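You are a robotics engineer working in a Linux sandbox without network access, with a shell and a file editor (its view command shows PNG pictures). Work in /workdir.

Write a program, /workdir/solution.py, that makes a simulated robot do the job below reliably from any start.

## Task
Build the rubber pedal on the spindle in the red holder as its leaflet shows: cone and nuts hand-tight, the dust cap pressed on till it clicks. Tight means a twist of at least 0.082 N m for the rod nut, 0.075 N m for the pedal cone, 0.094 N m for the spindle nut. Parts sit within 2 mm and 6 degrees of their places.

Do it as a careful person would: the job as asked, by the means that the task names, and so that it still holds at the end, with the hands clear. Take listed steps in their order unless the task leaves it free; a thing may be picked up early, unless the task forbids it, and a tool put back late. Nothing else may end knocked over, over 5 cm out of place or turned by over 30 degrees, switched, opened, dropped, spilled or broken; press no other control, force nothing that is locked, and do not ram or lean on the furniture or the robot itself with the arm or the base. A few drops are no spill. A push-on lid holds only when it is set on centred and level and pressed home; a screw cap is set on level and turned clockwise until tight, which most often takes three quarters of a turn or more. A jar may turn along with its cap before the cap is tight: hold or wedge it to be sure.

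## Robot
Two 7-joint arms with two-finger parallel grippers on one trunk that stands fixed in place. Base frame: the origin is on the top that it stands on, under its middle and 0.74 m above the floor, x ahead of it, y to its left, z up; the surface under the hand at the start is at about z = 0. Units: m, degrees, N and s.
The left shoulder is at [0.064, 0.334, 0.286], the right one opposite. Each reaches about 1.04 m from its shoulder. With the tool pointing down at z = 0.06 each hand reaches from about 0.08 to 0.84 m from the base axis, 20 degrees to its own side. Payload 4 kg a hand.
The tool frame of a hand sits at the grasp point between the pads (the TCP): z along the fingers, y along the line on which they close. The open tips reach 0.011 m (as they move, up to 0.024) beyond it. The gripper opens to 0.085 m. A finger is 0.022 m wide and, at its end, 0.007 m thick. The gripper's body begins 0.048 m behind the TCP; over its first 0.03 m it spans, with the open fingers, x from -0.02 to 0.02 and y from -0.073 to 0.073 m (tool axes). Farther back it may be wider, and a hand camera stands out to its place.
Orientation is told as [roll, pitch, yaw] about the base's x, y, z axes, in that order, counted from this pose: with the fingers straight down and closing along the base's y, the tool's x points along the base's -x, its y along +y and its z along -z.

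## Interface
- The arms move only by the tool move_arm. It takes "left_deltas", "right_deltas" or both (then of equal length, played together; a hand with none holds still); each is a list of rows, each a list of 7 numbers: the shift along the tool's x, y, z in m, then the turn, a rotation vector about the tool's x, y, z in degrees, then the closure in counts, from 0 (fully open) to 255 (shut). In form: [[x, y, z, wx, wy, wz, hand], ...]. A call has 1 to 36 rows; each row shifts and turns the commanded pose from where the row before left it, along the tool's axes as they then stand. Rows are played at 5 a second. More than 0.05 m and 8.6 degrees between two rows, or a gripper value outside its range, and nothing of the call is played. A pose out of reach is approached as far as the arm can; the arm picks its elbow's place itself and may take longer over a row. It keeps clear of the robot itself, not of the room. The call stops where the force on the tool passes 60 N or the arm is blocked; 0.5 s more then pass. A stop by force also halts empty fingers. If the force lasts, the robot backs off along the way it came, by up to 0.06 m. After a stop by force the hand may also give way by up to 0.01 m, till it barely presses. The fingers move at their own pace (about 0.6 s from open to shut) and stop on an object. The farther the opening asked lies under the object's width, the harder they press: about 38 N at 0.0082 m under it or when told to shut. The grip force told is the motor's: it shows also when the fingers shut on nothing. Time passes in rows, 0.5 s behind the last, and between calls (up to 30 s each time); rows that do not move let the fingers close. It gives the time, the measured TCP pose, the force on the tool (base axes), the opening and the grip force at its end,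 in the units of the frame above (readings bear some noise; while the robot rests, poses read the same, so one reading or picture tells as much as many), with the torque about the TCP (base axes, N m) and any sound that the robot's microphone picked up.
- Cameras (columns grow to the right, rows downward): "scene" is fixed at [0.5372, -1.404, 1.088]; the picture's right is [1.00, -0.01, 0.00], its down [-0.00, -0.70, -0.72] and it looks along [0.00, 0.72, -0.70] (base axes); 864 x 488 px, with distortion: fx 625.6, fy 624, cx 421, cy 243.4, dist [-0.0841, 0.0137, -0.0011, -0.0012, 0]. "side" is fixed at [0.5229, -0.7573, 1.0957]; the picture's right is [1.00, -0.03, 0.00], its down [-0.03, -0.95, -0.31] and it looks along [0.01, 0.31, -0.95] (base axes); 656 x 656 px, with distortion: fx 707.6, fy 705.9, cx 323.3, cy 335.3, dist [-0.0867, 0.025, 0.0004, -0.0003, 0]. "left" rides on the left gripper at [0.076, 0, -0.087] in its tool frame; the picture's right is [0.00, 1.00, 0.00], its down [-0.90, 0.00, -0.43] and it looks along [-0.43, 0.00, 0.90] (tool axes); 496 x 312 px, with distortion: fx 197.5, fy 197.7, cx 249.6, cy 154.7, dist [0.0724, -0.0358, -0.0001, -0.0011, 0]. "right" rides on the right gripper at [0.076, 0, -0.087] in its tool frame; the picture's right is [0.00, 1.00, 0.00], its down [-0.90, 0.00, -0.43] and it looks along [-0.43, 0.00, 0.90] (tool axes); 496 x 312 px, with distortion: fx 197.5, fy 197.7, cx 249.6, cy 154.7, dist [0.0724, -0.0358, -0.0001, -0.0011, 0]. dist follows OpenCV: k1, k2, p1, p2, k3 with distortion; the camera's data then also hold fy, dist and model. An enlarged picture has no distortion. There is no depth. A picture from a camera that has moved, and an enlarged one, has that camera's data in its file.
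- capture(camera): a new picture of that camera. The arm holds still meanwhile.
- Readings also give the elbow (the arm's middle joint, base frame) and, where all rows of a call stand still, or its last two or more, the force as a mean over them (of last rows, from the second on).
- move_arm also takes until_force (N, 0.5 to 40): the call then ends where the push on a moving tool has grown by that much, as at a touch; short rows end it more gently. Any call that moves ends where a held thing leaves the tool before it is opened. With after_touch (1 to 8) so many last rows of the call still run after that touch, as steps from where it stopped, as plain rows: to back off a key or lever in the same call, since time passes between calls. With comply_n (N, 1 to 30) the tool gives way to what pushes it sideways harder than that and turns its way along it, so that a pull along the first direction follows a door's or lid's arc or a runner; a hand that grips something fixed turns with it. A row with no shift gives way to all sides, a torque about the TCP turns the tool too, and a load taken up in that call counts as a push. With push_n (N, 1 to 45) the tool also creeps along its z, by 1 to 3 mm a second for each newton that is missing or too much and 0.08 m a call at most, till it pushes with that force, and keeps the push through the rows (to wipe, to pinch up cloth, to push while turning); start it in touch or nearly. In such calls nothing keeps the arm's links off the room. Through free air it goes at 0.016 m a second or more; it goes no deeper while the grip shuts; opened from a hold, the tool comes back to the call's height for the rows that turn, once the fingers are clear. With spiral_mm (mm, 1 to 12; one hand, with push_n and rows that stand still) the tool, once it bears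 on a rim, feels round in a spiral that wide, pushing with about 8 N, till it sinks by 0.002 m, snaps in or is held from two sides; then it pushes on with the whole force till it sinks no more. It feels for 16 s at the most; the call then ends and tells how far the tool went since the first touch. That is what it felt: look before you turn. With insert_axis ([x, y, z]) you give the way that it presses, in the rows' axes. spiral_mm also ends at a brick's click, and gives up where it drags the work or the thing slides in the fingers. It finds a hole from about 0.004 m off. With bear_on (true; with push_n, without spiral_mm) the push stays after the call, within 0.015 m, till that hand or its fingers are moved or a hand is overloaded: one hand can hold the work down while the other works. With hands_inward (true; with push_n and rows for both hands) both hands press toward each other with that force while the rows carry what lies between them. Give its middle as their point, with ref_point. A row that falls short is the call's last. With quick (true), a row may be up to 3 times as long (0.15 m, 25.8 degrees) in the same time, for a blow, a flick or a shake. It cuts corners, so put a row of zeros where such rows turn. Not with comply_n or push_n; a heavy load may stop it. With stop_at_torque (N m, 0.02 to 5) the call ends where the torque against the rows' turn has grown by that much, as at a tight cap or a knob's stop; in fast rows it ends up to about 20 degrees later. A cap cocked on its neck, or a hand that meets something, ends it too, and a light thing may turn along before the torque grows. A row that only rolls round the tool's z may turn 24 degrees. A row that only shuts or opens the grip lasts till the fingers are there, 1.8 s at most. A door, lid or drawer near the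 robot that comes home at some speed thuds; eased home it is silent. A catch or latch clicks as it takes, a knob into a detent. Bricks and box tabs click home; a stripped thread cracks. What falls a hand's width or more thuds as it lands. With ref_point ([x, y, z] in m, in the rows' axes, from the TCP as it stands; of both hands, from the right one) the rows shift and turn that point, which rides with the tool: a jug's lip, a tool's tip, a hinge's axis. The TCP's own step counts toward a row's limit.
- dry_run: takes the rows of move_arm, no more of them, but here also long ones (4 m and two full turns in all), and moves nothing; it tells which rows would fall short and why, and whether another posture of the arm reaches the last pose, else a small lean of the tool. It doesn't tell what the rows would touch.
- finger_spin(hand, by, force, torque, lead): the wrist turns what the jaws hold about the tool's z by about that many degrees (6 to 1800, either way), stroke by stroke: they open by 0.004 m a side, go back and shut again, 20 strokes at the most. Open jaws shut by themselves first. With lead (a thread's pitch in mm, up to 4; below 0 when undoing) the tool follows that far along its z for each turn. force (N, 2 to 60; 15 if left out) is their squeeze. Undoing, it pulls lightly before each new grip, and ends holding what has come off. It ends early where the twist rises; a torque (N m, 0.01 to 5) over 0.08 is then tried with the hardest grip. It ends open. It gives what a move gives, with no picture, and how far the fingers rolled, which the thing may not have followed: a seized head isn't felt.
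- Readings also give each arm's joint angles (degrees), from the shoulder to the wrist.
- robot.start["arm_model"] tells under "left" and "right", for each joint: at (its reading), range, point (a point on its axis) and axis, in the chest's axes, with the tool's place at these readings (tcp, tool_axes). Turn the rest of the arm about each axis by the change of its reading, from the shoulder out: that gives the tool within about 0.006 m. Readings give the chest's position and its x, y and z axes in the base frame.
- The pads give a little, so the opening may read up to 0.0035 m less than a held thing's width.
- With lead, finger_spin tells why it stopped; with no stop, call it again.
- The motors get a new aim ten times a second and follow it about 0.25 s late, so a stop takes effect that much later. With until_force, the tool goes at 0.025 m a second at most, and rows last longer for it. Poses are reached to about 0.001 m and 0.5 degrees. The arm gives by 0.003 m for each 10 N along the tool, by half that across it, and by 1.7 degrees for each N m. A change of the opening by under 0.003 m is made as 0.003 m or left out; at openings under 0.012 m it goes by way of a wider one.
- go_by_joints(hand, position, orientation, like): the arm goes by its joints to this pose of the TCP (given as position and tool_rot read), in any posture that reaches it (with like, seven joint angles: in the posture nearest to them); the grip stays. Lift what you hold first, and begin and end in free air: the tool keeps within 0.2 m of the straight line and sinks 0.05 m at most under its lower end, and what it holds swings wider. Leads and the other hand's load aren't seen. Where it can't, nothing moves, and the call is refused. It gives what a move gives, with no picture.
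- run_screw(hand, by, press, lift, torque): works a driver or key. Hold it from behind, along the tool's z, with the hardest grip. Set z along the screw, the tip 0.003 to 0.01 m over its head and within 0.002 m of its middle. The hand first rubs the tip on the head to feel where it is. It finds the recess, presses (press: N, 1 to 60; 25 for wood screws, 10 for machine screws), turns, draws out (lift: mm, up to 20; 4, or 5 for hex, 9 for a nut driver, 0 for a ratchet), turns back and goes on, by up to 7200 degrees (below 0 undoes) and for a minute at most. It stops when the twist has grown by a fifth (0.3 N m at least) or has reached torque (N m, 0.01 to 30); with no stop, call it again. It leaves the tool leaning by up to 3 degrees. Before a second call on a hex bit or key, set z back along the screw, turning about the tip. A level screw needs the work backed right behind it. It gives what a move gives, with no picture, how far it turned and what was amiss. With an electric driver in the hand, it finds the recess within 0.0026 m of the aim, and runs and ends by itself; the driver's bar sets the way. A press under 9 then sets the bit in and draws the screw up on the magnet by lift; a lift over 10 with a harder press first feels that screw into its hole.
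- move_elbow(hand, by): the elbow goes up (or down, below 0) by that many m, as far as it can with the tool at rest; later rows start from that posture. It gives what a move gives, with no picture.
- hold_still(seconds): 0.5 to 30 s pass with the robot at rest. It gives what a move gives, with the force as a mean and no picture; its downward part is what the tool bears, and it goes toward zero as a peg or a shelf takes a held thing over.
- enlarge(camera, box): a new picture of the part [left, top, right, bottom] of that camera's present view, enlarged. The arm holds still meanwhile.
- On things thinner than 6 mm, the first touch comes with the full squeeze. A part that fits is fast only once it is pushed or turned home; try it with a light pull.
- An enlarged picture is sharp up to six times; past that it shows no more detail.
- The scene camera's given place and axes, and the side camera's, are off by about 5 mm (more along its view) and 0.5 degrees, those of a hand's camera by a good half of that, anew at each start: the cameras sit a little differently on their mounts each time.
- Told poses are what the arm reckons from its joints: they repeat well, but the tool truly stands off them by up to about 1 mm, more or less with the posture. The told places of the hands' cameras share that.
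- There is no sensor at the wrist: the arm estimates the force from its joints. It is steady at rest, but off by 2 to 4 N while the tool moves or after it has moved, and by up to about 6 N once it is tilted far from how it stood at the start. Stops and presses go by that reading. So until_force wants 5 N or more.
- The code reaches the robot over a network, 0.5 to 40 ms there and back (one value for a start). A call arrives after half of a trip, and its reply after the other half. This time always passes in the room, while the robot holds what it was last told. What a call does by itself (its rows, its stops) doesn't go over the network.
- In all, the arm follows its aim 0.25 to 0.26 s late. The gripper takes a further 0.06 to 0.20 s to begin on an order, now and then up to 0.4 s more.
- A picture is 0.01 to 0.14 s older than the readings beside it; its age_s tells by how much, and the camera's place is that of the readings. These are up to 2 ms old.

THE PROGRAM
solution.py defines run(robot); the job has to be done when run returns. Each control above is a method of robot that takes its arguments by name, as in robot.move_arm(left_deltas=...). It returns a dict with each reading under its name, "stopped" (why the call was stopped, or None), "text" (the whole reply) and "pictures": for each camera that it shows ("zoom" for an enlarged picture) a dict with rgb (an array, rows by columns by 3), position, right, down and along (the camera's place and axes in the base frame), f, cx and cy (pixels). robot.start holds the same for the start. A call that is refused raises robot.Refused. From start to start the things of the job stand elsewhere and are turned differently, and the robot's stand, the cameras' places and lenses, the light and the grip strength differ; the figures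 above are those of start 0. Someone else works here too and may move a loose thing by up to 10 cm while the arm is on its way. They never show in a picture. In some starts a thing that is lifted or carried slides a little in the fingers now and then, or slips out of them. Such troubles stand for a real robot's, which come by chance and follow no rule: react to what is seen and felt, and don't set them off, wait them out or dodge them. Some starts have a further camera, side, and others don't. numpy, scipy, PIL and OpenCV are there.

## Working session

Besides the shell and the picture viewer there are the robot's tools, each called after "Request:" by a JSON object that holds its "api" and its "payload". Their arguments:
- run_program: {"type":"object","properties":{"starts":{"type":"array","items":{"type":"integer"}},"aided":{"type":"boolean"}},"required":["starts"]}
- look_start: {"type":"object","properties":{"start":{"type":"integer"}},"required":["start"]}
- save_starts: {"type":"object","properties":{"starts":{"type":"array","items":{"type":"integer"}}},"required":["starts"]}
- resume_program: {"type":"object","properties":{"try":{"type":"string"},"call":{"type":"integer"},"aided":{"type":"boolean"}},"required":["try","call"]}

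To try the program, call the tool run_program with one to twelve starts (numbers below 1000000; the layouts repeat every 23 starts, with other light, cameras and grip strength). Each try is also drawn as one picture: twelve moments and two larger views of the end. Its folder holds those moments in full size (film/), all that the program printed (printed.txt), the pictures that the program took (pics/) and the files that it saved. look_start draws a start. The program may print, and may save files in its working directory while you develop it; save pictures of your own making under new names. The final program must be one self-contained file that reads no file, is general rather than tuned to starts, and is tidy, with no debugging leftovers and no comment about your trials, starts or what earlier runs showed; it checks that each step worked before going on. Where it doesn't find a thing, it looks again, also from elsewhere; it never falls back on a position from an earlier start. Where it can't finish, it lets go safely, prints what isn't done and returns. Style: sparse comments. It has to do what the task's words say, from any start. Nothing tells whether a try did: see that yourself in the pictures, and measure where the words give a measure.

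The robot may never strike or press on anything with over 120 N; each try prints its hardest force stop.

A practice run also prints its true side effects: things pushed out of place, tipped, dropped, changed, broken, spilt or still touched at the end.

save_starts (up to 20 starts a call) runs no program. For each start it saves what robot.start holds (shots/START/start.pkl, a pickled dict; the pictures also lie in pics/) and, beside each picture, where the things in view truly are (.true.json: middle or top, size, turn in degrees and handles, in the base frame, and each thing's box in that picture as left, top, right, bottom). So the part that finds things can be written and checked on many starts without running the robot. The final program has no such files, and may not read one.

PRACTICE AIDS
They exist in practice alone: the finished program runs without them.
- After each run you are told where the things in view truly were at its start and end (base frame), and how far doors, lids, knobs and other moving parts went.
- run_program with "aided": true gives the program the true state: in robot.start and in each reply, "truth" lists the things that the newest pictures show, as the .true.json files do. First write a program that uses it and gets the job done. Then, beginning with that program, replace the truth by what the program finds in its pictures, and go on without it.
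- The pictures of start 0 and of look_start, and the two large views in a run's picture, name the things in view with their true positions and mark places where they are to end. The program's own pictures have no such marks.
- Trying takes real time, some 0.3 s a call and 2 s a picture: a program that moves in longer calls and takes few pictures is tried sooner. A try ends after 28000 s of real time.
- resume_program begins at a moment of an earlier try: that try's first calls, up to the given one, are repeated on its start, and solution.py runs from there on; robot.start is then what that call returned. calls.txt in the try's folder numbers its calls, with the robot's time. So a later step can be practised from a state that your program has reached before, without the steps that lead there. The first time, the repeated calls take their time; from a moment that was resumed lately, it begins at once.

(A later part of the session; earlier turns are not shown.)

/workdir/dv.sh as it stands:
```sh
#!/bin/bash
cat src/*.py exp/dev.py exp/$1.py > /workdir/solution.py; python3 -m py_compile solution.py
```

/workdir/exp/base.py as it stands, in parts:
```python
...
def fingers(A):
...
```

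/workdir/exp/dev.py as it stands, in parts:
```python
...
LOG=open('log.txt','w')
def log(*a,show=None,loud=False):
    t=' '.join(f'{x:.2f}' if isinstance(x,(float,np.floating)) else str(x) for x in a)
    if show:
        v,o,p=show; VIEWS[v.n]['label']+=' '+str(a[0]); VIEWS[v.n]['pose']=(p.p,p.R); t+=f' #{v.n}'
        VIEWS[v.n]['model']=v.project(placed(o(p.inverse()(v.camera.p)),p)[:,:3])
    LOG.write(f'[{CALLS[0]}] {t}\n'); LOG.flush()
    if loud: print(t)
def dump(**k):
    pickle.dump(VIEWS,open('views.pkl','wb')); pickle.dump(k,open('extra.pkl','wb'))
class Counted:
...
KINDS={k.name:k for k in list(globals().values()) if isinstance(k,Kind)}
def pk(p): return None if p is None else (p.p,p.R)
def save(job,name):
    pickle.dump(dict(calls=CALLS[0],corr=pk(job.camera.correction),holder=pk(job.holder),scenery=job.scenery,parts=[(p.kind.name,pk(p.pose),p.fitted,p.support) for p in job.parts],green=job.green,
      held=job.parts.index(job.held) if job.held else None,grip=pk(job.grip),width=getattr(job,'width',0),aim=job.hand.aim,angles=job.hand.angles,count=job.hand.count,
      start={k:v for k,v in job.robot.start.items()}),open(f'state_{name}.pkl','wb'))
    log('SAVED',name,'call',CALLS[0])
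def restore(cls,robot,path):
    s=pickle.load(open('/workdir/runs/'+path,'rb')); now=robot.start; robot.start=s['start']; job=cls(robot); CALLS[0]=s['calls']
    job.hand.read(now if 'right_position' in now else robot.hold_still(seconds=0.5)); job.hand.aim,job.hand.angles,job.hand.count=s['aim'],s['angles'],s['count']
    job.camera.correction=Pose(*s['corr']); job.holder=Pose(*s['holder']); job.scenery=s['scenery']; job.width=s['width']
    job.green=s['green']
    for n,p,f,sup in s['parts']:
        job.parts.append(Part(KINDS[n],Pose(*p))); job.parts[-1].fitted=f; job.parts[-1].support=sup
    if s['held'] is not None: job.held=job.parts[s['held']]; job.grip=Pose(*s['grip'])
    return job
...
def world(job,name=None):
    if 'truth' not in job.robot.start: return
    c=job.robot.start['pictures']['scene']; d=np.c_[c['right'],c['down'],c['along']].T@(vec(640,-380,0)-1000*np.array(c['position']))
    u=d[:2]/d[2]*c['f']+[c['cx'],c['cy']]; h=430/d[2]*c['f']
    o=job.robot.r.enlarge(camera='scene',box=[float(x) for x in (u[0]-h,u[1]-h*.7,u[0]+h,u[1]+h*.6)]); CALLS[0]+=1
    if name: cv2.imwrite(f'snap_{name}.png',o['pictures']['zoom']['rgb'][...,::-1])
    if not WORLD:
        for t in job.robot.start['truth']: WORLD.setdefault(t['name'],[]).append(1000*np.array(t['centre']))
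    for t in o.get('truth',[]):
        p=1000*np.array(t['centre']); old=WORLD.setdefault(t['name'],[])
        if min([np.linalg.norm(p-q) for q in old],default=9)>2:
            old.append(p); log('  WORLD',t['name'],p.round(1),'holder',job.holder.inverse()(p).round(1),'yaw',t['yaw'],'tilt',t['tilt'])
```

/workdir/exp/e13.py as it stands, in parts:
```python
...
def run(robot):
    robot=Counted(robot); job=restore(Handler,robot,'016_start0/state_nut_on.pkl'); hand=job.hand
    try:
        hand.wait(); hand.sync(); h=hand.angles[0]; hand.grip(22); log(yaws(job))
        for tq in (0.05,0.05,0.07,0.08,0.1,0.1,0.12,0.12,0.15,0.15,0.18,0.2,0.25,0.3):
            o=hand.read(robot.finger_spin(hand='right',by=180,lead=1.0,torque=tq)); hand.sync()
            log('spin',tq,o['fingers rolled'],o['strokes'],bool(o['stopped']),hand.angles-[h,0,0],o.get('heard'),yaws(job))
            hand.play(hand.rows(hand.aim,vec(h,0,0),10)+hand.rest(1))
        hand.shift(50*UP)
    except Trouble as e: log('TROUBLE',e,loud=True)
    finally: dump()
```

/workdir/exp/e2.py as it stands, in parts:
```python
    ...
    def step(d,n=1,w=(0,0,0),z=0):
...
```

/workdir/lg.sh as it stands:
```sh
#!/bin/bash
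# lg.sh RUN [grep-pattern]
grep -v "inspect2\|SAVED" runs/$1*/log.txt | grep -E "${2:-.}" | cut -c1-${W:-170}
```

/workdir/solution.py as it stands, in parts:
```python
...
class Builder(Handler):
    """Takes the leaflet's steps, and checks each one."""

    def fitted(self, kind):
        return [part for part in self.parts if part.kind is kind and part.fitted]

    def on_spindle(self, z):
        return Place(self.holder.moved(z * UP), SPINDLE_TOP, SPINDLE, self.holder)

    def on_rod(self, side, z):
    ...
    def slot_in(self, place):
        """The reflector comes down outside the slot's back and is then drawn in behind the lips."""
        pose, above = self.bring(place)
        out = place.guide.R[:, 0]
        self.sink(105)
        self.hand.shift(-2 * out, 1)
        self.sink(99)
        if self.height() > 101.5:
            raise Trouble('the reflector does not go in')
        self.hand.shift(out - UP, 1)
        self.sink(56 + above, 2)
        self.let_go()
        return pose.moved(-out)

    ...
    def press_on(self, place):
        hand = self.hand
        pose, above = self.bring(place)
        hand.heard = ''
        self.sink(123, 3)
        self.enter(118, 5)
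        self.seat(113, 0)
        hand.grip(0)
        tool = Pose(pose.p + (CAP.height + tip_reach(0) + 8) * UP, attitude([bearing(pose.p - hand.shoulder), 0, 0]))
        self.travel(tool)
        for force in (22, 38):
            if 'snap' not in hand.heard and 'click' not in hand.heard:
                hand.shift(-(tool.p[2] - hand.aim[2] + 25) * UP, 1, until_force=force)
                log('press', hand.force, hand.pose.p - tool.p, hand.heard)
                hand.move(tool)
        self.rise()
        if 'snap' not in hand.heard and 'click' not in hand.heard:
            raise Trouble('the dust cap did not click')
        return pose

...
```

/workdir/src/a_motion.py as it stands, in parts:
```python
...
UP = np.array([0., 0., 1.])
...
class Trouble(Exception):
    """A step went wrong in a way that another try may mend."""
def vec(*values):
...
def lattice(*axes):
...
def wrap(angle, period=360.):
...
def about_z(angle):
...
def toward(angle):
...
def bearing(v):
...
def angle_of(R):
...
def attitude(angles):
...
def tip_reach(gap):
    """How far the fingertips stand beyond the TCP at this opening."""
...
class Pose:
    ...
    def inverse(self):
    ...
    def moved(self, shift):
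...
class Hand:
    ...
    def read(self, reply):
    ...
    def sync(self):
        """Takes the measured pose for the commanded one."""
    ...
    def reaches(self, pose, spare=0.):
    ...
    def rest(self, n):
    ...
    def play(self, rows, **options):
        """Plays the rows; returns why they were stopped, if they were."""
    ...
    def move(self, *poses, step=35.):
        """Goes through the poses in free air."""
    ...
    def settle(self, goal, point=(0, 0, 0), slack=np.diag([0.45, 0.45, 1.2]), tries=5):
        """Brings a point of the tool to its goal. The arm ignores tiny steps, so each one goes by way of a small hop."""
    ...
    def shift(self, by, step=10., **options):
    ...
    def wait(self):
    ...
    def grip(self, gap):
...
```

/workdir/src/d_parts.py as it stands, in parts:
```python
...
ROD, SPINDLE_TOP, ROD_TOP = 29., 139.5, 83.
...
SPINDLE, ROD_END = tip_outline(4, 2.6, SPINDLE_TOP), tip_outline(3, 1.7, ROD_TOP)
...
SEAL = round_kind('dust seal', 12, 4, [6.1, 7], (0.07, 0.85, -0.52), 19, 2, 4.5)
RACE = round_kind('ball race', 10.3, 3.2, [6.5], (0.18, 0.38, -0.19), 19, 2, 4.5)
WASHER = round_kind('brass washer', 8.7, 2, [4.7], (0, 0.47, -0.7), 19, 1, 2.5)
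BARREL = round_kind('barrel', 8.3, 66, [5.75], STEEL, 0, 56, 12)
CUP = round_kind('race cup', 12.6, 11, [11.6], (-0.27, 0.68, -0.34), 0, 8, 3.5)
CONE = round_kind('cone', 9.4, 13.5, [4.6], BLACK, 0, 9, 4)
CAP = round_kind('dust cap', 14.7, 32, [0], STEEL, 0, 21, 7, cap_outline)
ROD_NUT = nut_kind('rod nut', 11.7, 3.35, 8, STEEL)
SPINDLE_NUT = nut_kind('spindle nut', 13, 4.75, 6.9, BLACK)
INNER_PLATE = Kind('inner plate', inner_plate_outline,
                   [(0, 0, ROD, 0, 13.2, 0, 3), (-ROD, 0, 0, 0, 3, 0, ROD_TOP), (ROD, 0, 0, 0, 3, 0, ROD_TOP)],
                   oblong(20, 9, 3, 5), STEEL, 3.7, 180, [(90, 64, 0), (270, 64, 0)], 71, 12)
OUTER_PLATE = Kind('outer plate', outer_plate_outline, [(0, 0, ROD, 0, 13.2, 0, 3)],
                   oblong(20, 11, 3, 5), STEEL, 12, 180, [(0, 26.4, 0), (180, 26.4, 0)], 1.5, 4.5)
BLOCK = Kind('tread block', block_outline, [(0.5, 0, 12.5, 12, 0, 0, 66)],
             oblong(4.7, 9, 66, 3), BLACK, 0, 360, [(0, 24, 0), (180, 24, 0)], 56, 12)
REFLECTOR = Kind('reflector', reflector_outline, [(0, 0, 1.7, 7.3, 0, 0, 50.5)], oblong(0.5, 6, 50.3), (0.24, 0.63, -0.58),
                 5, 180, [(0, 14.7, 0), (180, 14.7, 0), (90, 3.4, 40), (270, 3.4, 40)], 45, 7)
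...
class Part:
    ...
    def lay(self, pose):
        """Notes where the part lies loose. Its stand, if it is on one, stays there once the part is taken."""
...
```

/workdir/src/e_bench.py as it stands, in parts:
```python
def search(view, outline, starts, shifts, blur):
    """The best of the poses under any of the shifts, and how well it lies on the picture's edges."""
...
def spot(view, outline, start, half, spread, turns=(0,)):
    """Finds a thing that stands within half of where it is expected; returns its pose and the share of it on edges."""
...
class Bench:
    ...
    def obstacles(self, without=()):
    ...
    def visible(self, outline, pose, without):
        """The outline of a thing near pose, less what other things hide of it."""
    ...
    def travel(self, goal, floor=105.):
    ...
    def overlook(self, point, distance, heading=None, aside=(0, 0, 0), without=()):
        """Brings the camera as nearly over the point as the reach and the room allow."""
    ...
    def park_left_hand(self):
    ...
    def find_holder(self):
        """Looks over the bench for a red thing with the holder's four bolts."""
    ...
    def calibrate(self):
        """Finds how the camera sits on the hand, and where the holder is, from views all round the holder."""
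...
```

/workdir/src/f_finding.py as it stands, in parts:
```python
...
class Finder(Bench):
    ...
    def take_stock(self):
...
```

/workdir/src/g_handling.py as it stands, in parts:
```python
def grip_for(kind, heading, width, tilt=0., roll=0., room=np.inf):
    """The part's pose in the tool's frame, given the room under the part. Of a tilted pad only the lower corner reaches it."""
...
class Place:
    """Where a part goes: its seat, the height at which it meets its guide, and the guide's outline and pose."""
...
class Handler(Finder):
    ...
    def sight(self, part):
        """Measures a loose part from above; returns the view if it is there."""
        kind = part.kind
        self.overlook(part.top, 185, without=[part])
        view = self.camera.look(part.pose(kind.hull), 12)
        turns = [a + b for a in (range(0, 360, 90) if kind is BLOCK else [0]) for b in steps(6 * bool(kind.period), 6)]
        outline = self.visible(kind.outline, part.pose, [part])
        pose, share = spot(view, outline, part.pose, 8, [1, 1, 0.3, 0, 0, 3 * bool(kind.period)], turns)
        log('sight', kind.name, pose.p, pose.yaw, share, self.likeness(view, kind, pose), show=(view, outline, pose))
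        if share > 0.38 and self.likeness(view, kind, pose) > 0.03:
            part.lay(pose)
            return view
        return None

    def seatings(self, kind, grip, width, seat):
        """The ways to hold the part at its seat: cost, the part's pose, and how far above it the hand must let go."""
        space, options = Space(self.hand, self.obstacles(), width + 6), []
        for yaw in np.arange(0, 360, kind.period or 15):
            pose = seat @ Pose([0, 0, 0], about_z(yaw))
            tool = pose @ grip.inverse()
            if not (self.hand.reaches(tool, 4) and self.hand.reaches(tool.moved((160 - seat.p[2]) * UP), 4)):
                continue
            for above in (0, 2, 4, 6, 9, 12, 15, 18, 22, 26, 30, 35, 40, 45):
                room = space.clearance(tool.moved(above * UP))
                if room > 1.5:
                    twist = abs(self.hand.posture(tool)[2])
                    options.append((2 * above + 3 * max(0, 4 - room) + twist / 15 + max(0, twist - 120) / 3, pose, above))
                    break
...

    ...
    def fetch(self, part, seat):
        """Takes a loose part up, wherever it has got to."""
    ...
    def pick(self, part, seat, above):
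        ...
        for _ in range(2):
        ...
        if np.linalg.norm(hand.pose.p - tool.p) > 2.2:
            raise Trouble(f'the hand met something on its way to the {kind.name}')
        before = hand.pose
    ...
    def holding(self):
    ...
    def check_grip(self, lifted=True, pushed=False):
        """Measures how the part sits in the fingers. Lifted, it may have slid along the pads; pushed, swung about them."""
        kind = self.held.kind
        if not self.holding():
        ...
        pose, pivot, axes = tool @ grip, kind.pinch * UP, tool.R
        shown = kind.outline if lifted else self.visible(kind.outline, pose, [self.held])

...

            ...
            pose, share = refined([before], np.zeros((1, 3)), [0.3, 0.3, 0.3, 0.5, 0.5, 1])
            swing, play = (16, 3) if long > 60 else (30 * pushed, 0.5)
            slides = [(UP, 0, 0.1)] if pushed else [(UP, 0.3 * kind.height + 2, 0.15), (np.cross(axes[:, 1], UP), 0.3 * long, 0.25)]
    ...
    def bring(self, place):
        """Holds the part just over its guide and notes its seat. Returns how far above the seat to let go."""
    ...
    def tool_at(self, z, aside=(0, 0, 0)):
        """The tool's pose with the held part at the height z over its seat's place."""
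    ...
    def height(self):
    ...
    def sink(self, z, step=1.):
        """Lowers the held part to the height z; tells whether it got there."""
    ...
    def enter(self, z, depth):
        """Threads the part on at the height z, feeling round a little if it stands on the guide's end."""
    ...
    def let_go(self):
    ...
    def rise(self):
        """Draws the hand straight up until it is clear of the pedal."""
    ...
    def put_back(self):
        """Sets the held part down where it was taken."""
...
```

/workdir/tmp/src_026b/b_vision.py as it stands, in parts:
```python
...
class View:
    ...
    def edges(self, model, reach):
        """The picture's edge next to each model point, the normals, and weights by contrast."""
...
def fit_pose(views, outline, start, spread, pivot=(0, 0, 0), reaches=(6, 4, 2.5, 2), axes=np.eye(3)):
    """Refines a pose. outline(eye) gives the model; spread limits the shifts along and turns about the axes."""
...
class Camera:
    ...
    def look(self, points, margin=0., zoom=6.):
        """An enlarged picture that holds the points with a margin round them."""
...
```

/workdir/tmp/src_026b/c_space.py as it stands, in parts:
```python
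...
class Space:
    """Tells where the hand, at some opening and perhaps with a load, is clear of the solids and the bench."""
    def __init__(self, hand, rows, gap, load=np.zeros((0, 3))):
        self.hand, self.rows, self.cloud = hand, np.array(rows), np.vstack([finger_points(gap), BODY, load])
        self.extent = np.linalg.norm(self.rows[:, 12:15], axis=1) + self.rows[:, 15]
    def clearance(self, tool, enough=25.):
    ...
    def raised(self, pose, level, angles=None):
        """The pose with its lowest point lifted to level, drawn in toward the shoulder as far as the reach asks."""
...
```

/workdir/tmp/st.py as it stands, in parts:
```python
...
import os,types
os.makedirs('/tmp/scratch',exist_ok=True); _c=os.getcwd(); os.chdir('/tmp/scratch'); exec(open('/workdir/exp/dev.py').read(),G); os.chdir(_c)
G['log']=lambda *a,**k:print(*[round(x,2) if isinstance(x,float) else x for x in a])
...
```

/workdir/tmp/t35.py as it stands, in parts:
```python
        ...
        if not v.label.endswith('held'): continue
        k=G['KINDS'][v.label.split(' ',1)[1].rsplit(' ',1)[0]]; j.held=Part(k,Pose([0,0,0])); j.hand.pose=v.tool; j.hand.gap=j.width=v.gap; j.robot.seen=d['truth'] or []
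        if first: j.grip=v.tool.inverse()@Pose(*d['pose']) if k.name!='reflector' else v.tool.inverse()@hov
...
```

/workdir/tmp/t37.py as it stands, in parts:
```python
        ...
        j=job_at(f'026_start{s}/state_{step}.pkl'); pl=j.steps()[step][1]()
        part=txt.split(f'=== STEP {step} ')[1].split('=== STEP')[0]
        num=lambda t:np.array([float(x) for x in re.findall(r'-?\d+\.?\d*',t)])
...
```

```bash
cd /workdir && python3 - <<'EOF'
s=open('src/g_handling.py').read()
a='self.hand.reaches(tool.moved((160 - seat.p[2]) * UP), 4)'
assert a in s
s=s.replace(a,'self.hand.reaches(tool.moved((152 + 0.3 * kind.height - seat.p[2]) * UP), 4)')
open('src/g_handling.py','w').write(s)
EOF
cat > src/h_building.py <<'EOF'


THREAD_STARTS = {ROD_NUT: 116., CONE: 117.5, SPINDLE_NUT: 135.8}
TIGHT = {ROD_NUT: 0.082, CONE: 0.075, SPINDLE_NUT: 0.094}


class Builder(Handler):
    """Takes the leaflet's steps, and checks each one."""

    def __init__(self, robot):
        super().__init__(robot)
        self.done = 0

    def fitted(self, kind):
        return [part.pose for part in self.parts if part.kind is kind and part.fitted]

    def on_spindle(self, z):
        return Place(self.holder.moved(z * UP), SPINDLE_TOP, SPINDLE, self.holder)

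    def on_rod(self, side, z):
        plate, out = self.fitted(INNER_PLATE)[0], self.holder.R @ about_z(side)
        rod = max((plate([x, 0, 0]) for x in (-ROD, ROD)), key=lambda foot: foot @ out[:, 0])
        return Place(Pose([*rod[:2], self.holder.p[2] + z], out), 38 + ROD_TOP, ROD_END, Pose(rod, out))

    def in_slot(self, side):
        block = max(self.fitted(BLOCK), key=lambda pose: pose.p @ toward(self.holder.yaw + side))
        return Place(block @ Pose([8.2, 0, 15]), 107, block_top_outline, block)

    def over_rods(self):
        plate = self.fitted(INNER_PLATE)[0]
        return Place(plate.moved(69 * UP), SPINDLE_TOP, rods_outline, plate)

    def steps(self):
        """Each step: the kind of part, what gives its place, what sets it on there, and what takes it home."""
        sides = (0, 180)
        return [(SEAL, lambda: self.on_spindle(30), self.slide_on, self.tamp),
                (RACE, lambda: self.on_spindle(34), self.slide_on, self.tamp),
                (INNER_PLATE, lambda: self.on_spindle(38), self.slide_on, self.tamp),
                (BARREL, lambda: self.on_spindle(41), self.slide_on, self.tamp),
                *((BLOCK, lambda side=side: self.on_rod(side, 41), self.slide_on, self.tamp) for side in sides),
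                *((REFLECTOR, lambda side=side: self.in_slot(side), self.slot_in, self.tamp) for side in sides),
                (OUTER_PLATE, self.over_rods, self.lay_on, self.tamp),
                *((ROD_NUT, lambda side=side: self.on_rod(side, 110), self.start_thread, self.screw_down) for side in sides),
                (CUP, lambda: self.on_spindle(107), self.slide_on, self.tamp),
                (RACE, lambda: self.on_spindle(112.7), self.slide_on, self.tamp),
                (CONE, lambda: self.on_spindle(114.7), self.start_thread, self.screw_down),
                (WASHER, lambda: self.on_spindle(128.2), self.slide_on, self.tamp),
                (SPINDLE_NUT, lambda: self.on_spindle(130.2), self.start_thread, self.screw_down),
                (CAP, lambda: self.on_spindle(112), self.cover, self.snap_on)]

    def release_at(self, z, above, place):
        """Lowers the part down its guide and lets it go above the height z; if it catches on the way, it is worked in."""
        hand, part = self.hand, self.held
        if self.height() > z + above + 8:
            self.sink(z + above + 4, 3)
        if not self.sink(z + above - 2 * (above == 0)) and self.height() > z + above + 1.8:
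            middle = hand.aim - 2 * UP
            hand.play([row for a in range(0, 721, 45) for row in hand.rows(middle + 1.3 * toward(a), hand.angles, 5)]
                      + hand.rows(middle, hand.angles, 5), until_force=12)
            self.sink(z + above - 2 * (above == 0))
        part.fitted = True
        self.let_go()
        part.pose = part.seat.moved((self.holder.p[2] + z - part.seat.p[2]) * UP)

    def slide_on(self, place):
        above, z = self.bring(place), (place.seat.p - self.holder.p)[2]
        self.enter(place.entry, min(6, place.entry - z - above))
        self.release_at(z, above, place)

    def slot_in(self, place):
        """The reflector comes down clear of the slot's back, is drawn in against it, and so passes behind the lips."""
        hand = self.hand
        for offset in (0, 0, 0.7, -0.7, 1.3, -1.3):
            above = self.bring(place)
            out, side, _ = place.guide.R.T
            hand.settle(self.tool_at(110.5, 1.8 * out + offset * side), self.grip.p, place.guide.R * [1, 0.25, 1.2], 10)
            log('settled', place.guide.R.T @ ((hand.pose @ self.grip).p - self.held.seat.p))
            before = self.grip
            self.sink(103.5)
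            if self.height() < 105.2:
                hand.shift(-3.3 * out, 1)
                if self.sink(93):
                    self.check_grip(pushed=True)
                    if angle_of(self.grip.R @ before.R.T) < 7:
                        self.grip = before
                        hand.shift(1.5 * out - 3 * UP, 1)
                        return self.release_at(56, above, place)
            hand.shift((114 - self.height()) * UP, 3)
            self.check_grip(pushed=True)
        raise Trouble('the reflector does not go in')

    def lay_on(self, place):
        above = self.bring(place)
        self.enter(place.entry, 11)
        self.enter(38 + ROD_TOP, 6)
        self.release_at(107, above, place)

    def start_thread(self, place):
        start = THREAD_STARTS[self.held.kind]
        self.bring(place)
        self.enter(place.entry, min(6, place.entry - start + 1))
        self.release_at(start, 0, place)

    def cover(self, place):
        self.bring(place)
        self.hand.heard = ''
        self.enter(place.entry, 16)
        self.enter(118, 5)
        self.release_at(113, 0, place)

    def press(self, part, gap, force):
        """Pushes on the part's face with the fingertips, this far apart, until it is at its seat or bears the force."""
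        hand, face = self.hand, (part.kind.face[0, 2] + tip_reach(gap)) * UP
        hand.grip(gap)
        space, ahead = Space(hand, self.obstacles([part]), gap), bearing(part.pose.p - hand.shoulder)
        tool = max((Pose(part.pose.p + face, attitude([ahead + side, 0, 0])) for side in sorted(steps(90, 15), key=abs)),
                   key=lambda tool: space.clearance(tool, 4))
        low = max(1, (part.pose.p - part.seat.p)[2]) + 4
        while low > 0 and part.kind is not CAP and space.clearance(tool.moved(-low * UP)) < 0:
            low -= 1
        self.travel(tool.moved(10 * UP))
        hand.shift(-(10 + low + 0.3 * force) * UP, 1, until_force=force)
        log('press', hand.force, hand.pose.p - tool.p, hand.heard)
        self.rise()

    def tamp(self, part):
        if part.pose.p[2] > part.seat.p[2] + 1:
            self.press(part, 0 if part.kind is REFLECTOR else 11, 12)

    def snap_on(self, part):
        for force in (22, 38, None):
            if 'snap' in self.hand.heard or 'click' in self.hand.heard:
                return
            if force:
                self.press(part, 0, force)
        raise Trouble('the dust cap did not click')

    def straddle(self, part):
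        """Sets the upright hand round two flats of the part, with room to roll clockwise. Returns their width."""
        hand, kind, ahead = self.hand, part.kind, bearing(part.pose.p - self.hand.shoulder)
        heading, width, _ = min(kind.holds, key=lambda hold: 9 * hold[2] + abs(wrap(part.pose.yaw + hold[0] - ahead - 45)))
        tool = part.pose @ grip_for(kind, heading, width).inverse()
        hand.grip(width + 8)
        self.travel(tool.moved(17 * UP))
        hand.settle(tool.moved(14 * UP))
        for _ in range(2):
            if not hand.shift(tool.p - hand.pose.p, 3, until_force=10):
                break
        if hand.pose.p[2] > tool.p[2] + 2.5:
            raise Trouble(f'the hand met something on its way to the {kind.name}')
        return width

    def run_down(self, part):
        """Spins the part down its thread, of 1 mm a turn, until it is snug."""
        hand, turns = self.hand, (part.pose.p - part.seat.p)[2]
        self.straddle(part)
        start, angles, rolled = hand.aim, hand.angles, 0.
        while rolled < 360 * (turns + 4):
            reply = hand.read(self.robot.finger_spin(hand=hand.side, by=720, lead=1., torque=0.05))
            hand.sync()
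            log('spin', reply['fingers rolled'], reply['strokes'], reply['stopped'], hand.pose.p - start, hand.angles - angles, hand.gap)
            rolled += max(reply['fingers rolled'], 90)
            if reply['stopped']:
                break
            hand.play(hand.rows(start - min(rolled / 360, turns) * UP, angles, 3) + hand.rest(1))
        self.rise()

    def tighten(self, part, twist):
        """Rolls the hardest grip slowly clockwise; tells whether the part took that twist."""
        hand, width = self.hand, self.straddle(part)
        hand.grip(0)
        gap, angles = hand.gap, hand.angles
        rows = [row for i in range(1, 37) for row in hand.rows(hand.aim, angles - [2.5 * i, 0, 0], 1)]
        stopped = abs(gap - width) < 1.5 and hand.play(rows, stop_at_torque=twist)
        log('tighten', twist, stopped, hand.angles - angles, 'gap', gap, hand.gap, hand.squeeze, hand.force)
        took = 'torque' in str(stopped) and abs(hand.gap - width) < 2
        hand.grip(width + 8)
        self.rise()
        return took

    def screw_down(self, part):
        if part.pose.p[2] > part.seat.p[2] + 1:
            self.run_down(part)
        for spare in (1.7, 1.7, 1.45, 1.25):
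            self.inspect(part)
            if self.tighten(part, spare * TIGHT[part.kind]):
                return
        raise Trouble(f'the {part.kind.name} does not come tight')

    def locate(self, part):
        """Measures a part on the pedal, from above and aslant. One that is not there is lost."""
        kind, seat = part.kind, part.seat
        outline = self.visible(rods_outline if kind is INNER_PLATE else kind.outline, seat, [part])
        turning, found = 3 * bool(kind.period), []
        self.hand.grip(85)
        for aslant in ((0, -95, 0), (-60, -60, 0), (60, -60, 0)):
            views = []
            for aside in (vec(0, 0, 0), vec(*aslant)):
                self.overlook(seat.p * [1, 1, 0] + 150 * UP, 130, self.holder.yaw + 45 + aslant[0], self.holder.R @ aside, self.parts)
                views.append(self.camera.look(np.vstack([seat(kind.hull), seat([0, 0, kind.height + 12])]), 6))
            pose, _ = spot(views[0], outline, seat, 3, [1, 1, 0, 0, 0, turning], steps(30 if kind.period == 60 else 2 * turning, 6))
            pose, _ = search(views[1], outline, [pose], lattice([0], [0], np.arange(-3, 14, 0.4)), 1.5)
            pose, share = fit_pose(views, outline, pose, [1, 1, 2, 0, 0, turning])
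            off = pose.p - seat.p
            log('inspect', kind.name, off, wrap(pose.yaw - seat.yaw), share, show=(views[0], outline, pose))
            log('inspect2', show=(views[1], outline, pose))
            if share > 0.42 and np.linalg.norm(off[:2]) < 3.5:
                if off[2] < 3:
                    part.pose = Pose([*pose.p[:2], seat.p[2]], pose.R)
                    return
                found.append(pose)
        if found:
            part.pose = found[-1]
        else:
            part.lost, part.fitted = True, False

    def inspect(self, part):
        self.locate(part)
        if part.lost or part.pose.p[2] > part.seat.p[2] + 1:
            raise Trouble(f'the {part.kind.name} is not at its seat')

    def take_step(self, kind, place, set_on, take_home):
        part = min((part for part in self.parts if part.kind is kind and not part.fitted),
                   key=lambda part: np.linalg.norm(part.pose.p - self.hand.shoulder))
        for tries_left in range(5, -1, -1):
            try:
                if part.fitted:
                    self.locate(part)
                if not part.fitted:
                    if not self.held:
                        self.fetch(part, place.seat)
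                    set_on(place)
                take_home(part)
                return self.inspect(part)
            except (Trouble, self.robot.Refused) as trouble:
                log('TROUBLE', self.done, str(trouble)[:110], loud=True, scene=self)
                if not tries_left:
                    raise
                self.recover()

    def recover(self):
        """Notes where a part has left the fingers, and gets the hand clear."""
        hand, part = self.hand, self.held
        hand.wait()
        hand.sync()
        if part and not self.holding():
            part.pose, self.held = hand.pose @ self.grip, None
            part.fitted = bool(part.seat) and np.linalg.norm((part.pose.p - part.seat.p)[:2]) < 10
            part.lost = not part.fitted
        if not self.held:
            hand.grip(hand.gap + 6)
        self.rise()

    def prepare(self):
        self.park_left_hand()
        self.find_holder()
        self.calibrate()
        self.take_stock()

    def build(self):
        for kind, place, set_on, take_home in self.steps()[self.done:]:
            log('=== STEP', self.done, kind.name, step=self)
            self.take_step(kind, place(), set_on, take_home)
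            self.done += 1

    def withdraw(self):
        """Empties the hand and takes it clear of the work."""
        self.recover()
        if self.held:
            self.put_back()
        self.hand.grip(85)
        inward = -toward(bearing(self.hand.pose.p - self.hand.shoulder))
        self.hand.move(self.space().raised(self.hand.pose.moved(40 * inward), 260.))
EOF
cat > src/i_run.py <<'EOF'


def run(robot):
    builder = Builder(robot)
    try:
        builder.prepare()
        builder.build()
        print('The pedal is built.')
    except (Trouble, robot.Refused) as trouble:
        print(f'Stopped: {trouble}. Not done:', ', '.join(step[0].name for step in builder.steps()[builder.done:]))
    with contextlib.suppress(Trouble, robot.Refused):
        builder.withdraw()
EOF
python3 - <<'EOF'
s=open('/workdir/src/h_building.py').read()
s=s.replace("def release_at(self, z, above, place):","def release_at(self, z, above):").replace(", above, place)",", above)").replace(", 0, place)",", 0)")
open('/workdir/src/h_building.py','w').write(s)
s=open('/workdir/exp/dev.py').read()
s=s.replace('''def log(*a,show=None,loud=False):
''','''def log(*a,show=None,loud=False,scene=None,step=None):
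    if step: world(step); save(step,step.done); LABEL[0]=f'{a[1]} {a[2]}'
''')
s=s.replace('''    if loud: print(t)
''','''    if loud: print(t)
    if scene: world(scene,f'{scene.done}_{CALLS[0]}')
''')
s=s.replace("parts=[(p.kind.name,pk(p.pose),p.fitted,p.support) for p in job.parts]","told=pk(job.camera.told),parts=[(p.kind.name,pk(p.pose),p.fitted,p.support) for p in job.parts]")
s=s.replace('''    for n,p,f,sup in s['parts']:
        job.parts.append(Part(KINDS[n],Pose(*p))); job.parts[-1].fitted=f; job.parts[-1].support=sup
''','''    job.parts=[]
    if 'told' in s: job.camera.told=Pose(*s['told'])
    for n,p,f,sup in s['parts']:
        q=Part(KINDS[n]); q.lay(Pose(*p)); q.fitted=f; q.support=sup; q.seat=q.pose if f else None; job.parts.append(q)
    job.done=sum(q.fitted for q in job.parts)
''')
s=s.replace("box=[float(x) for x in (u[0]-h,u[1]-h*.7,u[0]+h,u[1]+h*.6)]); CALLS[0]+=1","box=[float(x) for x in np.clip((u[0]-h,u[1]-h*.7,u[0]+h,u[1]+h*.6),0,list(c['rgb'].shape[1::-1])*2)]); CALLS[0]+=1")
open('/workdir/exp/dev.py','w').write(s)
EOF
cat > exp/full.py <<'EOF'
RESUME=None; UNTIL=17
def run(robot):
    import traceback
    robot=Counted(robot); job=restore(Builder,robot,RESUME) if RESUME else Builder(robot)
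    try:
        try:
            if not RESUME: LABEL[0]='pano'; job.prepare(); log('cal',job.camera.correction.p,job.holder.p,job.holder.yaw)
            every=job.steps; job.steps=lambda:every()[:UNTIL]
            job.build(); print('ALL DONE')
        except (Trouble,robot.Refused) as e: log('GAVE UP',job.done,e,loud=True)
        job.withdraw(); world(job); save(job,'end')
    except Exception as e: log('CRASH',traceback.format_exc()); print('CRASH',repr(e)[:100])
    finally: dump(truth=robot.truth,holder=pk(job.holder))
EOF
sed -i "s/j.held=Part(k,Pose(\[0,0,0\]));/j.held=Part(k);/" tmp/t35.py; cat tmp/sv.py | head -20; python3 -m pyflakes --version 2>/dev/null; ./dv.sh full && cat tmp/t33.py
```

```text
from exp.off import *
import json,time,glob
G={'log':lambda *a,**k:None}; exec(source(*[f.split('/')[-1][:-3] for f in sorted(glob.glob('/workdir/src/*.py'))]),G); globals().update(G)
TRUE={'dust seal':SEAL,'pedal ball race':RACE,'inner plate':INNER_PLATE,'pedal barrel':BARREL,'tread block':BLOCK,'pedal reflector':REFLECTOR,'outer plate':OUTER_PLATE,'race cup':CUP,'brass washer':WASHER,'rod nut':ROD_NUT,'pedal cone':CONE,'spindle nut':SPINDLE_NUT}
STARTS=[1,2,3,4,5,6,8,11,15,18]
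def data(s,run='022'):
    V=[v for v in views(G,f'{run}_start{s}') if v.label=='pano']; H=Pose(*extra(f'{run}_start{s}')['holder'])
    T=[Part(TRUE[t['name']],Pose([1000*t['centre'][0],1000*t['centre'][1],TRUE[t['name']].rest],about_z(t['yaw']))) for t in json.load(open(f'shots/{s%23}/pics/000_scene.true.json'))['things']]
    return V,H,T
# plan all grips of a layout offline, from the state after the survey
from tmp.st import *
import sys
def plan_all(path):
    j=job_at(path); out=[]; L=[]
    G['log']=lambda *a,**k:L.append(a)
    for i,(kind,place,action) in enumerate(j.steps()):
        pl=place(); part=min((p for p in j.parts if p.kind is kind and not p.fitted),key=lambda p:np.linalg.norm(p.pose.p-j.hand.shoulder))
        t=time.time()
        try:
            g,w=j.plan_grip(part,pl.seat); a=L[-1]; _,pose,above=j.seatings(kind,g,w,pl.seat)[0]
            if a[3][1]>31 or a[6]<3.5 or abs(a[3][2])>1 or a[2]>60: out.append(f'{kind.name}@{part.pose.p[:2].round()} c{a[2]:.0f} {a[3].round()} w{w:.0f} room {a[6]:.1f} above {above} {time.time()-t:.0f}s')
        except Trouble as e: out.append(f'!!! {e} {part.pose.p.round()} {part.pose.yaw:.0f}'); pose=pl.seat
        part.pose,part.fitted=pose,True
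    return out
if __name__=='__main__':
  for f in sorted(glob.glob(sys.argv[1])): print(f.split('/')[1],*plan_all(f[5:]),sep='\n    ')
```

```bash
cd /workdir && cat > tmp/e.py <<'EOF'
from tmp.sub import sub
f='src/h_building.py'
sub(f,'''        low = max(1, (part.pose.p - part.seat.p)[2]) + 4
        while low > 0 and part.kind is not CAP and space.clearance(tool.moved(-low * UP)) < 0:
            low -= 1
        self.travel(tool.moved(10 * UP))
        hand.shift(-(10 + low + 0.3 * force) * UP, 1, until_force=force)
''','''        if space.clearance(tool.moved(10 * UP)) < 0.5:
            raise Trouble(f'the {part.kind.name} cannot be pressed home')
        self.travel(tool.moved(10 * UP))
        hand.shift(-(13 + (part.pose.p - part.seat.p)[2] + 0.3 * force) * UP, 1, until_force=force)
''')
sub(f,'''        if part.pose.p[2] > part.seat.p[2] + 1:
            self.run_down(part)
''','''        self.run_down(part)
''')
sub(f,'''            before = self.grip
            self.sink(103.5)
            if self.height() < 105.2:
                hand.shift(-3.3 * out, 1)
                if self.sink(93):
                    self.check_grip(pushed=True)
                    if angle_of(self.grip.R @ before.R.T) < 7:
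                        self.grip = before
                        hand.shift(1.5 * out - 3 * UP, 1)
                        return self.release_at(56, above)
''','''            if self.sink(103.5):
                hand.shift(-3.3 * out, 1)
                if self.sink(93) and self.check_grip(pushed=True) > 0.35 and (hand.pose @ self.grip).lean < 9:
                    hand.shift(1.5 * out - 3 * UP, 1)
                    return self.release_at(56, above)
''')
f='src/g_handling.py'
sub(f,'''shown = kind.outline if lifted else self.visible(kind.outline, pose, [self.held])''','''shown = kind.outline if lifted and not pushed else self.visible(kind.outline, pose, [self.held])''')
sub(f,'(30 * pushed, 0.5)','(50 * pushed, 0.5)')
sub(f,''', show=(view, outline, pose))

    def bring''',''', show=(view, outline, pose))
        return share

    def bring''')
sub(f,'''        """Measures how the part sits in the fingers. Lifted, it may have slid along the pads; pushed, swung about them."""
''','''        """Measures how the part sits in the fingers, and returns the share of it that lies on edges.

        Once lifted it may have slid along the pads; if pushed, it may have swung about them.
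        """
''')
sub('src/c_space.py','hand, np.array(rows), np.vstack','hand, np.reshape(rows, (-1, 16)), np.vstack')
EOF
./py tmp/e.py; sed -i 's/for i,(kind,place,action) in/for i,(kind,place,*_) in/' tmp/t33.py; ./py tmp/t33.py 'runs/026_start[49]/state_0.pkl'; sed -i "s/^RESUME=.*/RESUME='026_start1\/state_6.pkl'; UNTIL=11/" exp/full.py; ./dv.sh full; grep "SAVED 6" runs/026_start1/log.txt
```

```text
026_start4
    rod nut@[ 997. -404.] c79 [24. 55.  0.] w13 room 15.1 above 0 0s
026_start9
    rod nut@[ 969. -435.] c37 [-24.  40.  -0.] w12 room 8.6 above 0 0s
[305] SAVED 6 call 305
```

Request:
{"api": "resume_program", "payload": {"try": "026_start1", "call": 305, "aided": true}}

```text
start 1: the program ran to its end; ended at 1210 s after 299 calls; force stops 0; side effects: none; picture: runs/027_start1/film.png
truly, at the start (base frame, m): dust seal middle [0.433, -0.249, 0.021], turned -61.0 degrees; pedal ball race middle [0.453, -0.285, 0.021], turned -61.0 degrees; inner plate middle [0.554, -0.396, 0.043], turned -134.0 degrees; pedal barrel middle [0.52, -0.225, 0.033], turned 160.0 degrees; tread block middle [0.476, -0.123, 0.033], turned -42.0 degrees; tread block middle [0.525, -0.008, 0.033], turned -139.0 degrees; pedal reflector middle [0.784, -0.333, 0.031], turned -35.0 degrees; pedal reflector middle [0.825, -0.361, 0.031], turned -35.0 degrees; outer plate middle [0.921, -0.482, 0.014], turned -54.0 degrees; race cup middle [0.669, -0.439, 0.005], turned 24.0 degrees; pedal ball race middle [0.473, -0.322, 0.021], turned -61.0 degrees; brass washer middle [0.493, -0.359, 0.02], turned -61.0 degrees; rod nut middle [0.733, -0.394, 0.004], turned -49.0 degrees; rod nut middle [0.592, -0.214, 0.004], turned -95.0 degrees; pedal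 cone middle [0.656, -0.193, 0.007], turned -68.0 degrees; spindle nut middle [0.709, -0.67, 0.004], turned -121.0 degrees
truly, at the end (base frame, m): dust seal middle [0.658, -0.318, 0.032], turned -47.0 degrees; pedal ball race middle [0.658, -0.318, 0.036], turned 38.0 degrees; inner plate middle [0.657, -0.318, 0.077], turned -46.0 degrees; pedal barrel middle [0.657, -0.318, 0.074], turned 144.0 degrees; tread block middle [0.678, -0.339, 0.074], turned -48.0 degrees; tread block middle [0.637, -0.297, 0.074], turned 135.0 degrees; pedal reflector middle [0.744, -0.35, 0.002], turned 117.0 degrees; pedal reflector middle [0.632, -0.292, 0.081], turned -45.0 degrees; outer plate middle [0.658, -0.318, 0.109], turned -46.0 degrees; race cup middle [0.669, -0.439, 0.005], turned 24.0 degrees; pedal ball race middle [0.473, -0.322, 0.021], turned -62.0 degrees; brass washer middle [0.493, -0.359, 0.02], turned -62.0 degrees; rod nut middle [0.637, -0.297, 0.114], turned -15.0 degrees; rod nut middle [0.677, -0.339, 0.114], turned -139.0 degrees; pedal cone middle [0.656, -0.193, 0.007], turned -68.0 degrees; spindle nut middle [0.709, -0.67, 0.004], turned -121.0 degrees
TROUBLE 6 the reflector does not go in
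ALL DONE
```

```bash
cd /workdir; W=185 ./lg.sh 027_start1 | head -130
```

```text
[306]   WORLD dust seal [ 658. -318.   32.] holder [-0.1 -0.5 31.9] yaw -47.00 tilt 0
[306]   WORLD pedal ball race [ 658. -318.   36.] holder [-0.1 -0.5 35.9] yaw 41.00 tilt 0
[306]   WORLD inner plate [ 658. -318.   77.] holder [-0.1 -0.5 76.9] yaw -46.00 tilt 0
[306]   WORLD pedal barrel [ 658. -318.   74.] holder [-0.1 -0.5 73.9] yaw 145.00 tilt 0
[306]   WORLD tread block [ 679. -340.   74.] holder [30.3 -1.2 73.9] yaw -47.00 tilt 0
[306]   WORLD tread block [ 637. -298.   74.] holder [-29.1  -1.2  73.9] yaw 135.00 tilt 0
[306] === STEP 6 reflector
[308] sight reflector [ 784.43 -332.23    5.1 ] 145.60 0.95 0.14 #0
[308] grip reflector 43.12 [-34.4   5.    0. ] 14.70 room 21.43
[311] hover [-0.46  0.31 -0.01] 0.61 #1
[311] both [ 784.35 -332.25    6.  ] 145.49 0.72
[314] at [-0.27 -0.04  0.92]
[315] gap 14.80 28.00 [ 1.5 -0.1  3. ]
[316] held [-1.51  0.1   0.  ] [-0.02  0.    0.13] 0.52 14.80 | true [-0.49  0.92  0.08] tilt 1 dyaw -0.4 #2
[318] held [-0.08  0.06  0.03] [-0.13 -0.69  0.2 ] 0.68 14.80 | true [-0.83  1.12  0.02] tilt 1 dyaw -0.2 #3
[318] seat [-45.72   5.89   0.22] 18
[320] target [-0.41 -0.58  0.01] -0.30 0.71 #4
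[322] held [-0.1  -0.06 -0.12] [0.01 0.26 0.1 ] 0.62 14.80 | true [-0.58  0.44  0.69] tilt 1 dyaw -0.3 #5
[324] settled [ 2.47 -0.02 54.06]
[325] sink 103.50 -> [ 28.05 -28.72 105.95] [ 0.9 -2.   4.3] None
[327] held [ 0.28 -0.18  0.13] [ 0.15  0.62 -0.15] 0.76 14.80 | true [-0.96  1.19  2.1 ] tilt 0 dyaw 0.0 #6
[327] seat [-45.77   5.     0.06] 18
[329] target [-0.58 -0.36  0.05] -0.05 0.73 #7
[331] held [-0.26 -0.07  2.47] [ 0.06 -0.7  -0.26] 0.76 14.80 | true [-0.77  0.75  1.52] tilt 0 dyaw -0.1 #8
[332] settled [ 2.13 -0.15 54.23]
[333] sink 103.50 -> [ 28.59 -29.25 104.27] [ 0.9 -2.4  4.7] None
[335] sink 93 -> [ 27.67 -27.02  98.57] [ 0.5 -1.5 10.7] None
[337] held [ 0.13  0.02 -0.09] [-0.13 10.53 -0.04] 0.65 14.80 | true [-0.23  1.48  1.23] tilt 11 dyaw 0.4 #9
[337] seat [-46.05  -4.82   0.15] 15
[339] target [-0.37 -0.56  0.06] -0.45 0.73 #10
[341] held [-0.04  0.03 -0.05] [ 0.02  0.06 -0.1 ] 0.68 14.80 | true [0.18 0.7  0.94] tilt 1 dyaw 0.3 #11
[342] settled [ 1.94  0.75 54.6 ]
[343] sink 103.50 -> [ 29.2  -28.9  104.33] [ 0.  -0.9  3.4] None
[345] sink 93 -> [ 28.3  -25.89  98.12] [-0.7  0.  10.1] None
[347] held [-0.03 -0.07 -0.35] [-0.02 12.56  0.06] 0.84 14.80 | true [-0.34  0.3   0.92] tilt 13 dyaw -0.0 #12
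[347] seat [133.94 -17.44   0.17] 18
[349] target [-1.04 -0.14  0.01] 0.75 0.65 #13
[351] held [0.09 0.01 0.13] [-0.08 -0.24  0.1 ] 0.79 14.80 | true [-0.78 -0.17  1.63] tilt 0 dyaw 0.4 #14
[355] settled [ 1.94 -0.64 54.84]
[356] sink 103.50 -> [ 27.17 -28.84 104.14] [ 1.6 -0.4  2.9] None
[358] sink 93 -> [ 25.12 -26.14  96.86] [0.4 0.  9.7] None
[360] held [-0.07 -0.06 -0.11] [ 0.15 -7.81 -0.13] 0.75 14.80 | true [-0.03 -0.66  0.85] tilt 7 dyaw 0.6 #15
[360] seat [-46.12  -9.38   0.1 ] 15
[362] target [-0.99 -1.37  0.05] -0.28 0.65 #16
[364] held [0.3  0.03 0.12] [-0.01  0.6   0.01] 0.63 14.80 | true [-1.08  0.84  1.8 ] tilt 1 dyaw -0.4 #17
[366] settled [ 2.23  1.51 54.72]
[367] sink 103.50 -> [ 28.5  -28.85 105.14] [-0.2 -0.8  4.6] None
[369] STOPPED move_arm stopped in row 13 (right hand): the force on the tool changed by as much as was asked; the commanded pose now lies on the row's line, as far along as the tool got
[369] sink 93 -> [ 27.66 -27.11  99.63] [ 2.1 -2.2  2.8] stopped in row 13 (right hand): the force on the tool changed by as much as was asked; the commanded pose now lies on the row's 
[370] sink 93 -> [ 27.83 -27.14  98.33] [ 1.6 -2.8  9.5] None
[372] held [-0.01  0.06 -0.07] [-0.04 12.    0.02] 0.72 14.80 | true [-0.5   0.81  1.31] tilt 12 dyaw 0.2 #18
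[372] seat [133.94 -21.99   0.16] 18
[374] target [-0.91 -0.55  0.03] 0.68 0.55 #19
[376] held [0.03 0.02 0.09] [-0.01 -0.2  -0.14] 0.74 14.80 | true [-0.32 -0.75  2.3 ] tilt 0 dyaw 0.4 #20
[379] settled [ 1.79 -1.47 55.04]
[380] sink 103.50 -> [ 26.43 -29.52 104.78] [ 2.  -1.3  4.8] None
[382] sink 93 -> [ 26.1  -26.99  98.57] [ 2.4 -2.1 12.5] None
[384] held [0.49 0.17 0.39] [-0.17 -0.11  0.23] 0.68 14.80 | true [-5.49 -0.82  2.13] tilt 12 dyaw 0.1 #21
[384] TROUBLE 6 the reflector does not go in
[385]   WORLD pedal reflector [ 686. -349.  131.] holder [ 41.6  -2.7 130.9] yaw 134.00 tilt 12
[387] seat [134.05 -21.68   0.38] 18
[389] target [-1.09 -0.91  0.02] -1.29 0.53 #22
[391] held [0.03 0.1  0.02] [-0.06 -0.04 -0.03] 0.59 14.80 | true [-5.98 -1.33  2.43] tilt 12 dyaw 0.3 #23
[393] settled [ 1.7  -0.01 54.44]
[394] sink 103.50 -> [ 26.93 -29.1  103.04] [ 0.1 -1.1  2.4] None
[396] sink 93 -> [ 24.81 -26.62  92.14] [ 0.  -1.2  2.5] None
[397] held [ 0.    0.03 -0.  ] [ 0.03 -0.02 -0.16] 0.85 14.80 | true [-5.06 -1.42  2.35] tilt 12 dyaw 0.2 #24
[399] sink 78 -> [ 25.81 -27.83  77.75] [ 0.9 -2.2  2.2] None
[400] sink 74 -> [ 26.19 -28.26  74.45] [ 1.5 -2.2  2. ] None
[407] inspect reflector [ 0.71  0.86 -2.55] -0.06 0.37 #25
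[411] inspect reflector [-2.59  3.19  0.08] -0.06 0.46 #27
[415] inspect reflector [-0.33 -0.07  1.26] 0.11 0.49 #29
[416]   WORLD pedal reflector [ 744. -350.    2.] holder [83.4 37.6  1.9] yaw 117.00 tilt 90
[416] === STEP 7 reflector
[418] sight reflector [ 825.55 -360.57    5.1 ] 145.76 0.68 0.09 #31
[418] grip reflector 45.24 [-34.24  15.     0.  ] 14.70 room 21.41
[421] hover [-0.38 -0.06  0.  ] 0.80 #32
[421] both [ 825.43 -360.69    5.81] 145.35 0.74
[424] at [-0.57  0.42  0.26]
[425] gap 14.80 31.00 [0.7 0.5 1.3]
[426] held [-1.04 -0.24 -0.  ] [0.01 0.02 0.31] 0.52 14.80 | true [-0.05  0.46  0.27] tilt 0 dyaw -0.1 #33
[428] held [-0.03  0.05  0.  ] [ 0.04 -0.05 -0.03] 0.71 14.80 | true [0.18 1.05 0.61] tilt 0 dyaw -0.1 #34
[428] seat [-44.68  15.13  -0.03] 15
[430] target [ 0.21 -0.34  0.05] 1.36 0.70 #35
[432] held [ 0.23 -0.01  0.21] [-0.   -0.38 -0.04] 0.88 14.80 | true [-0.18  1.08 -0.04] tilt 0 dyaw 0.4 #36
[433] settled [ 1.56 -0.09 54.68]
[434] sink 103.50 -> [-27.29  26.84 102.9 ] [ 1.1 -0.6  2.1] None
[436] sink 93 -> [-24.97  24.31  93.09] [ 0.1 -1.2  3.2] None
[437] held [0.06 0.02 0.04] [-0.01  0.04 -0.21] 0.80 14.80 | true [0.11 1.11 0.11] tilt 0 dyaw 0.2 #37
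[439] sink 75 -> [-25.66  24.91  75.  ] [ 0.7 -0.2  1.5] None
[440] sink 71 -> [-25.64  25.09  71.39] [-0.4 -0.2  2.8] None
[447] inspect reflector [ 0.68 -0.06 -0.33] -0.31 0.59 #38
[448]   WORLD pedal reflector [ 632. -293.   81.] holder [-36.1  -1.2  80.9] yaw -44.00 tilt 0
[448] === STEP 8 outer plate
[450] sight outer plate [ 922.4  -480.92   12.32] 125.93 1.00 0.95 #40
[450] grip outer plate 53.60 [-54.07  50.     0.  ] 26.40 room 6.38
[453] hover [-0.32 -0.02 -0.04] 1.00 #41
[453] both [ 922.19 -480.91   12.89] 125.96 0.99
[456] at [-0.17  0.49  0.33]
[457] gap 26.50 32.30 [ 3.7 -1.9  3.2]
[458] held [-0.99 -0.19  0.  ] [-0.01 -0.    0.04] 0.97 26.50 | true [ 0.3   0.48 -0.38] tilt 0 dyaw 0.1 #42
[460] held [-0.01 -0.01 -0.01] [ 0.   -0.02  0.02] 0.97 26.50 | true [ 0.07  1.03 -0.19] tilt 0 dyaw 0.1 #43
[460] seat [-44.66  49.92  -0.15] 0
[463] target [ 0.09 -0.25 -0.07] -0.48 0.77 #44
[465] held [-0.01  0.01  0.05] [-0.01 -0.03  0.02] 0.94 26.50 | true [ 0.17  0.7  -0.02] tilt 0 dyaw 0.3 #45
[468] settled [-0.13 -0.28 37.72]
[469] sink 128.50 -> [ -0.1   -0.18 128.73] [ 2.1 -1.   3.4] None
[471] settled [ 0.07  0.22 19.42]
[472] sink 115.00 -> [  0.18   0.04 115.61] [ 3.6 -2.4  1.6] None
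[473] sink 111 -> [  0.3   -0.08 110.63] [ 3.4 -2.3  1.7] None
[474] sink 105 -> [  0.39   0.01 107.33] [ 2.9 -1.8  7. ] None
[482] inspect outer plate [ 0.61 -0.14  0.15] -0.02 0.90 #46
[483]   WORLD outer plate [ 659. -319.  109.] holder [  1.3  -0.5 108.9] yaw -46.00 tilt 0
[483] === STEP 9 rod nut
[485] sight rod nut [ 592.76 -213.9     0.1 ] 24.53 0.68 0.87 #48
[485] grip rod nut 7.33 [-5.47 -0.    0.  ] 11.70 room 25.00
[488] hover [-0.25  0.34 -0.01] 0.59 #49
[488] both [ 592.37 -213.76    0.04] 24.96 0.58
[492] at [-0.79 -0.2  -0.06]
[493] gap 12.10 33.40 [ 0.1 -0.2  0.9]
[494] held [-1.56 -0.12 -0.  ] [ 0.01  0.02 -0.01] 0.52 12.10 | true [ 0.15  0.24 -0.65] tilt 0 dyaw -0.1 #50
[496] held [ 0.01 -0.02 -0.05] [ 0.01  0.07 -0.02] 0.48 12.10 | true [ 0.08  1.01 -0.42] tilt 0 dyaw -0.1 #51
[496] seat [-15.17  -0.29  -0.12] 0
[498] target [-0.04 -0.37 -0.01] 0.00 0.62 #52
[500] held [0.03 0.02 0.03] [ 0.    0.06 -0.04] 0.62 12.10 | true [-0.51  0.78 -0.81] tilt 0 dyaw -0.1 #53
[501] settled [ 0.24  0.2  15.19]
[502] sink 115.00 -> [ 22.02 -21.29 119.77] [ 1.7 -2.2  6.4] None
[504] sink 115.00 -> [ 22.23 -20.87 115.68] [-0.1 -0.5 -0.4] None
[505] sink 114.00 -> [ 22.66 -21.1  114.98] [-0.9  0.1  2.5] None
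[513] spin 720.00 5 None [-0.62  1.66 -1.54] [-180.1     0.12    0.48] 19.10
```

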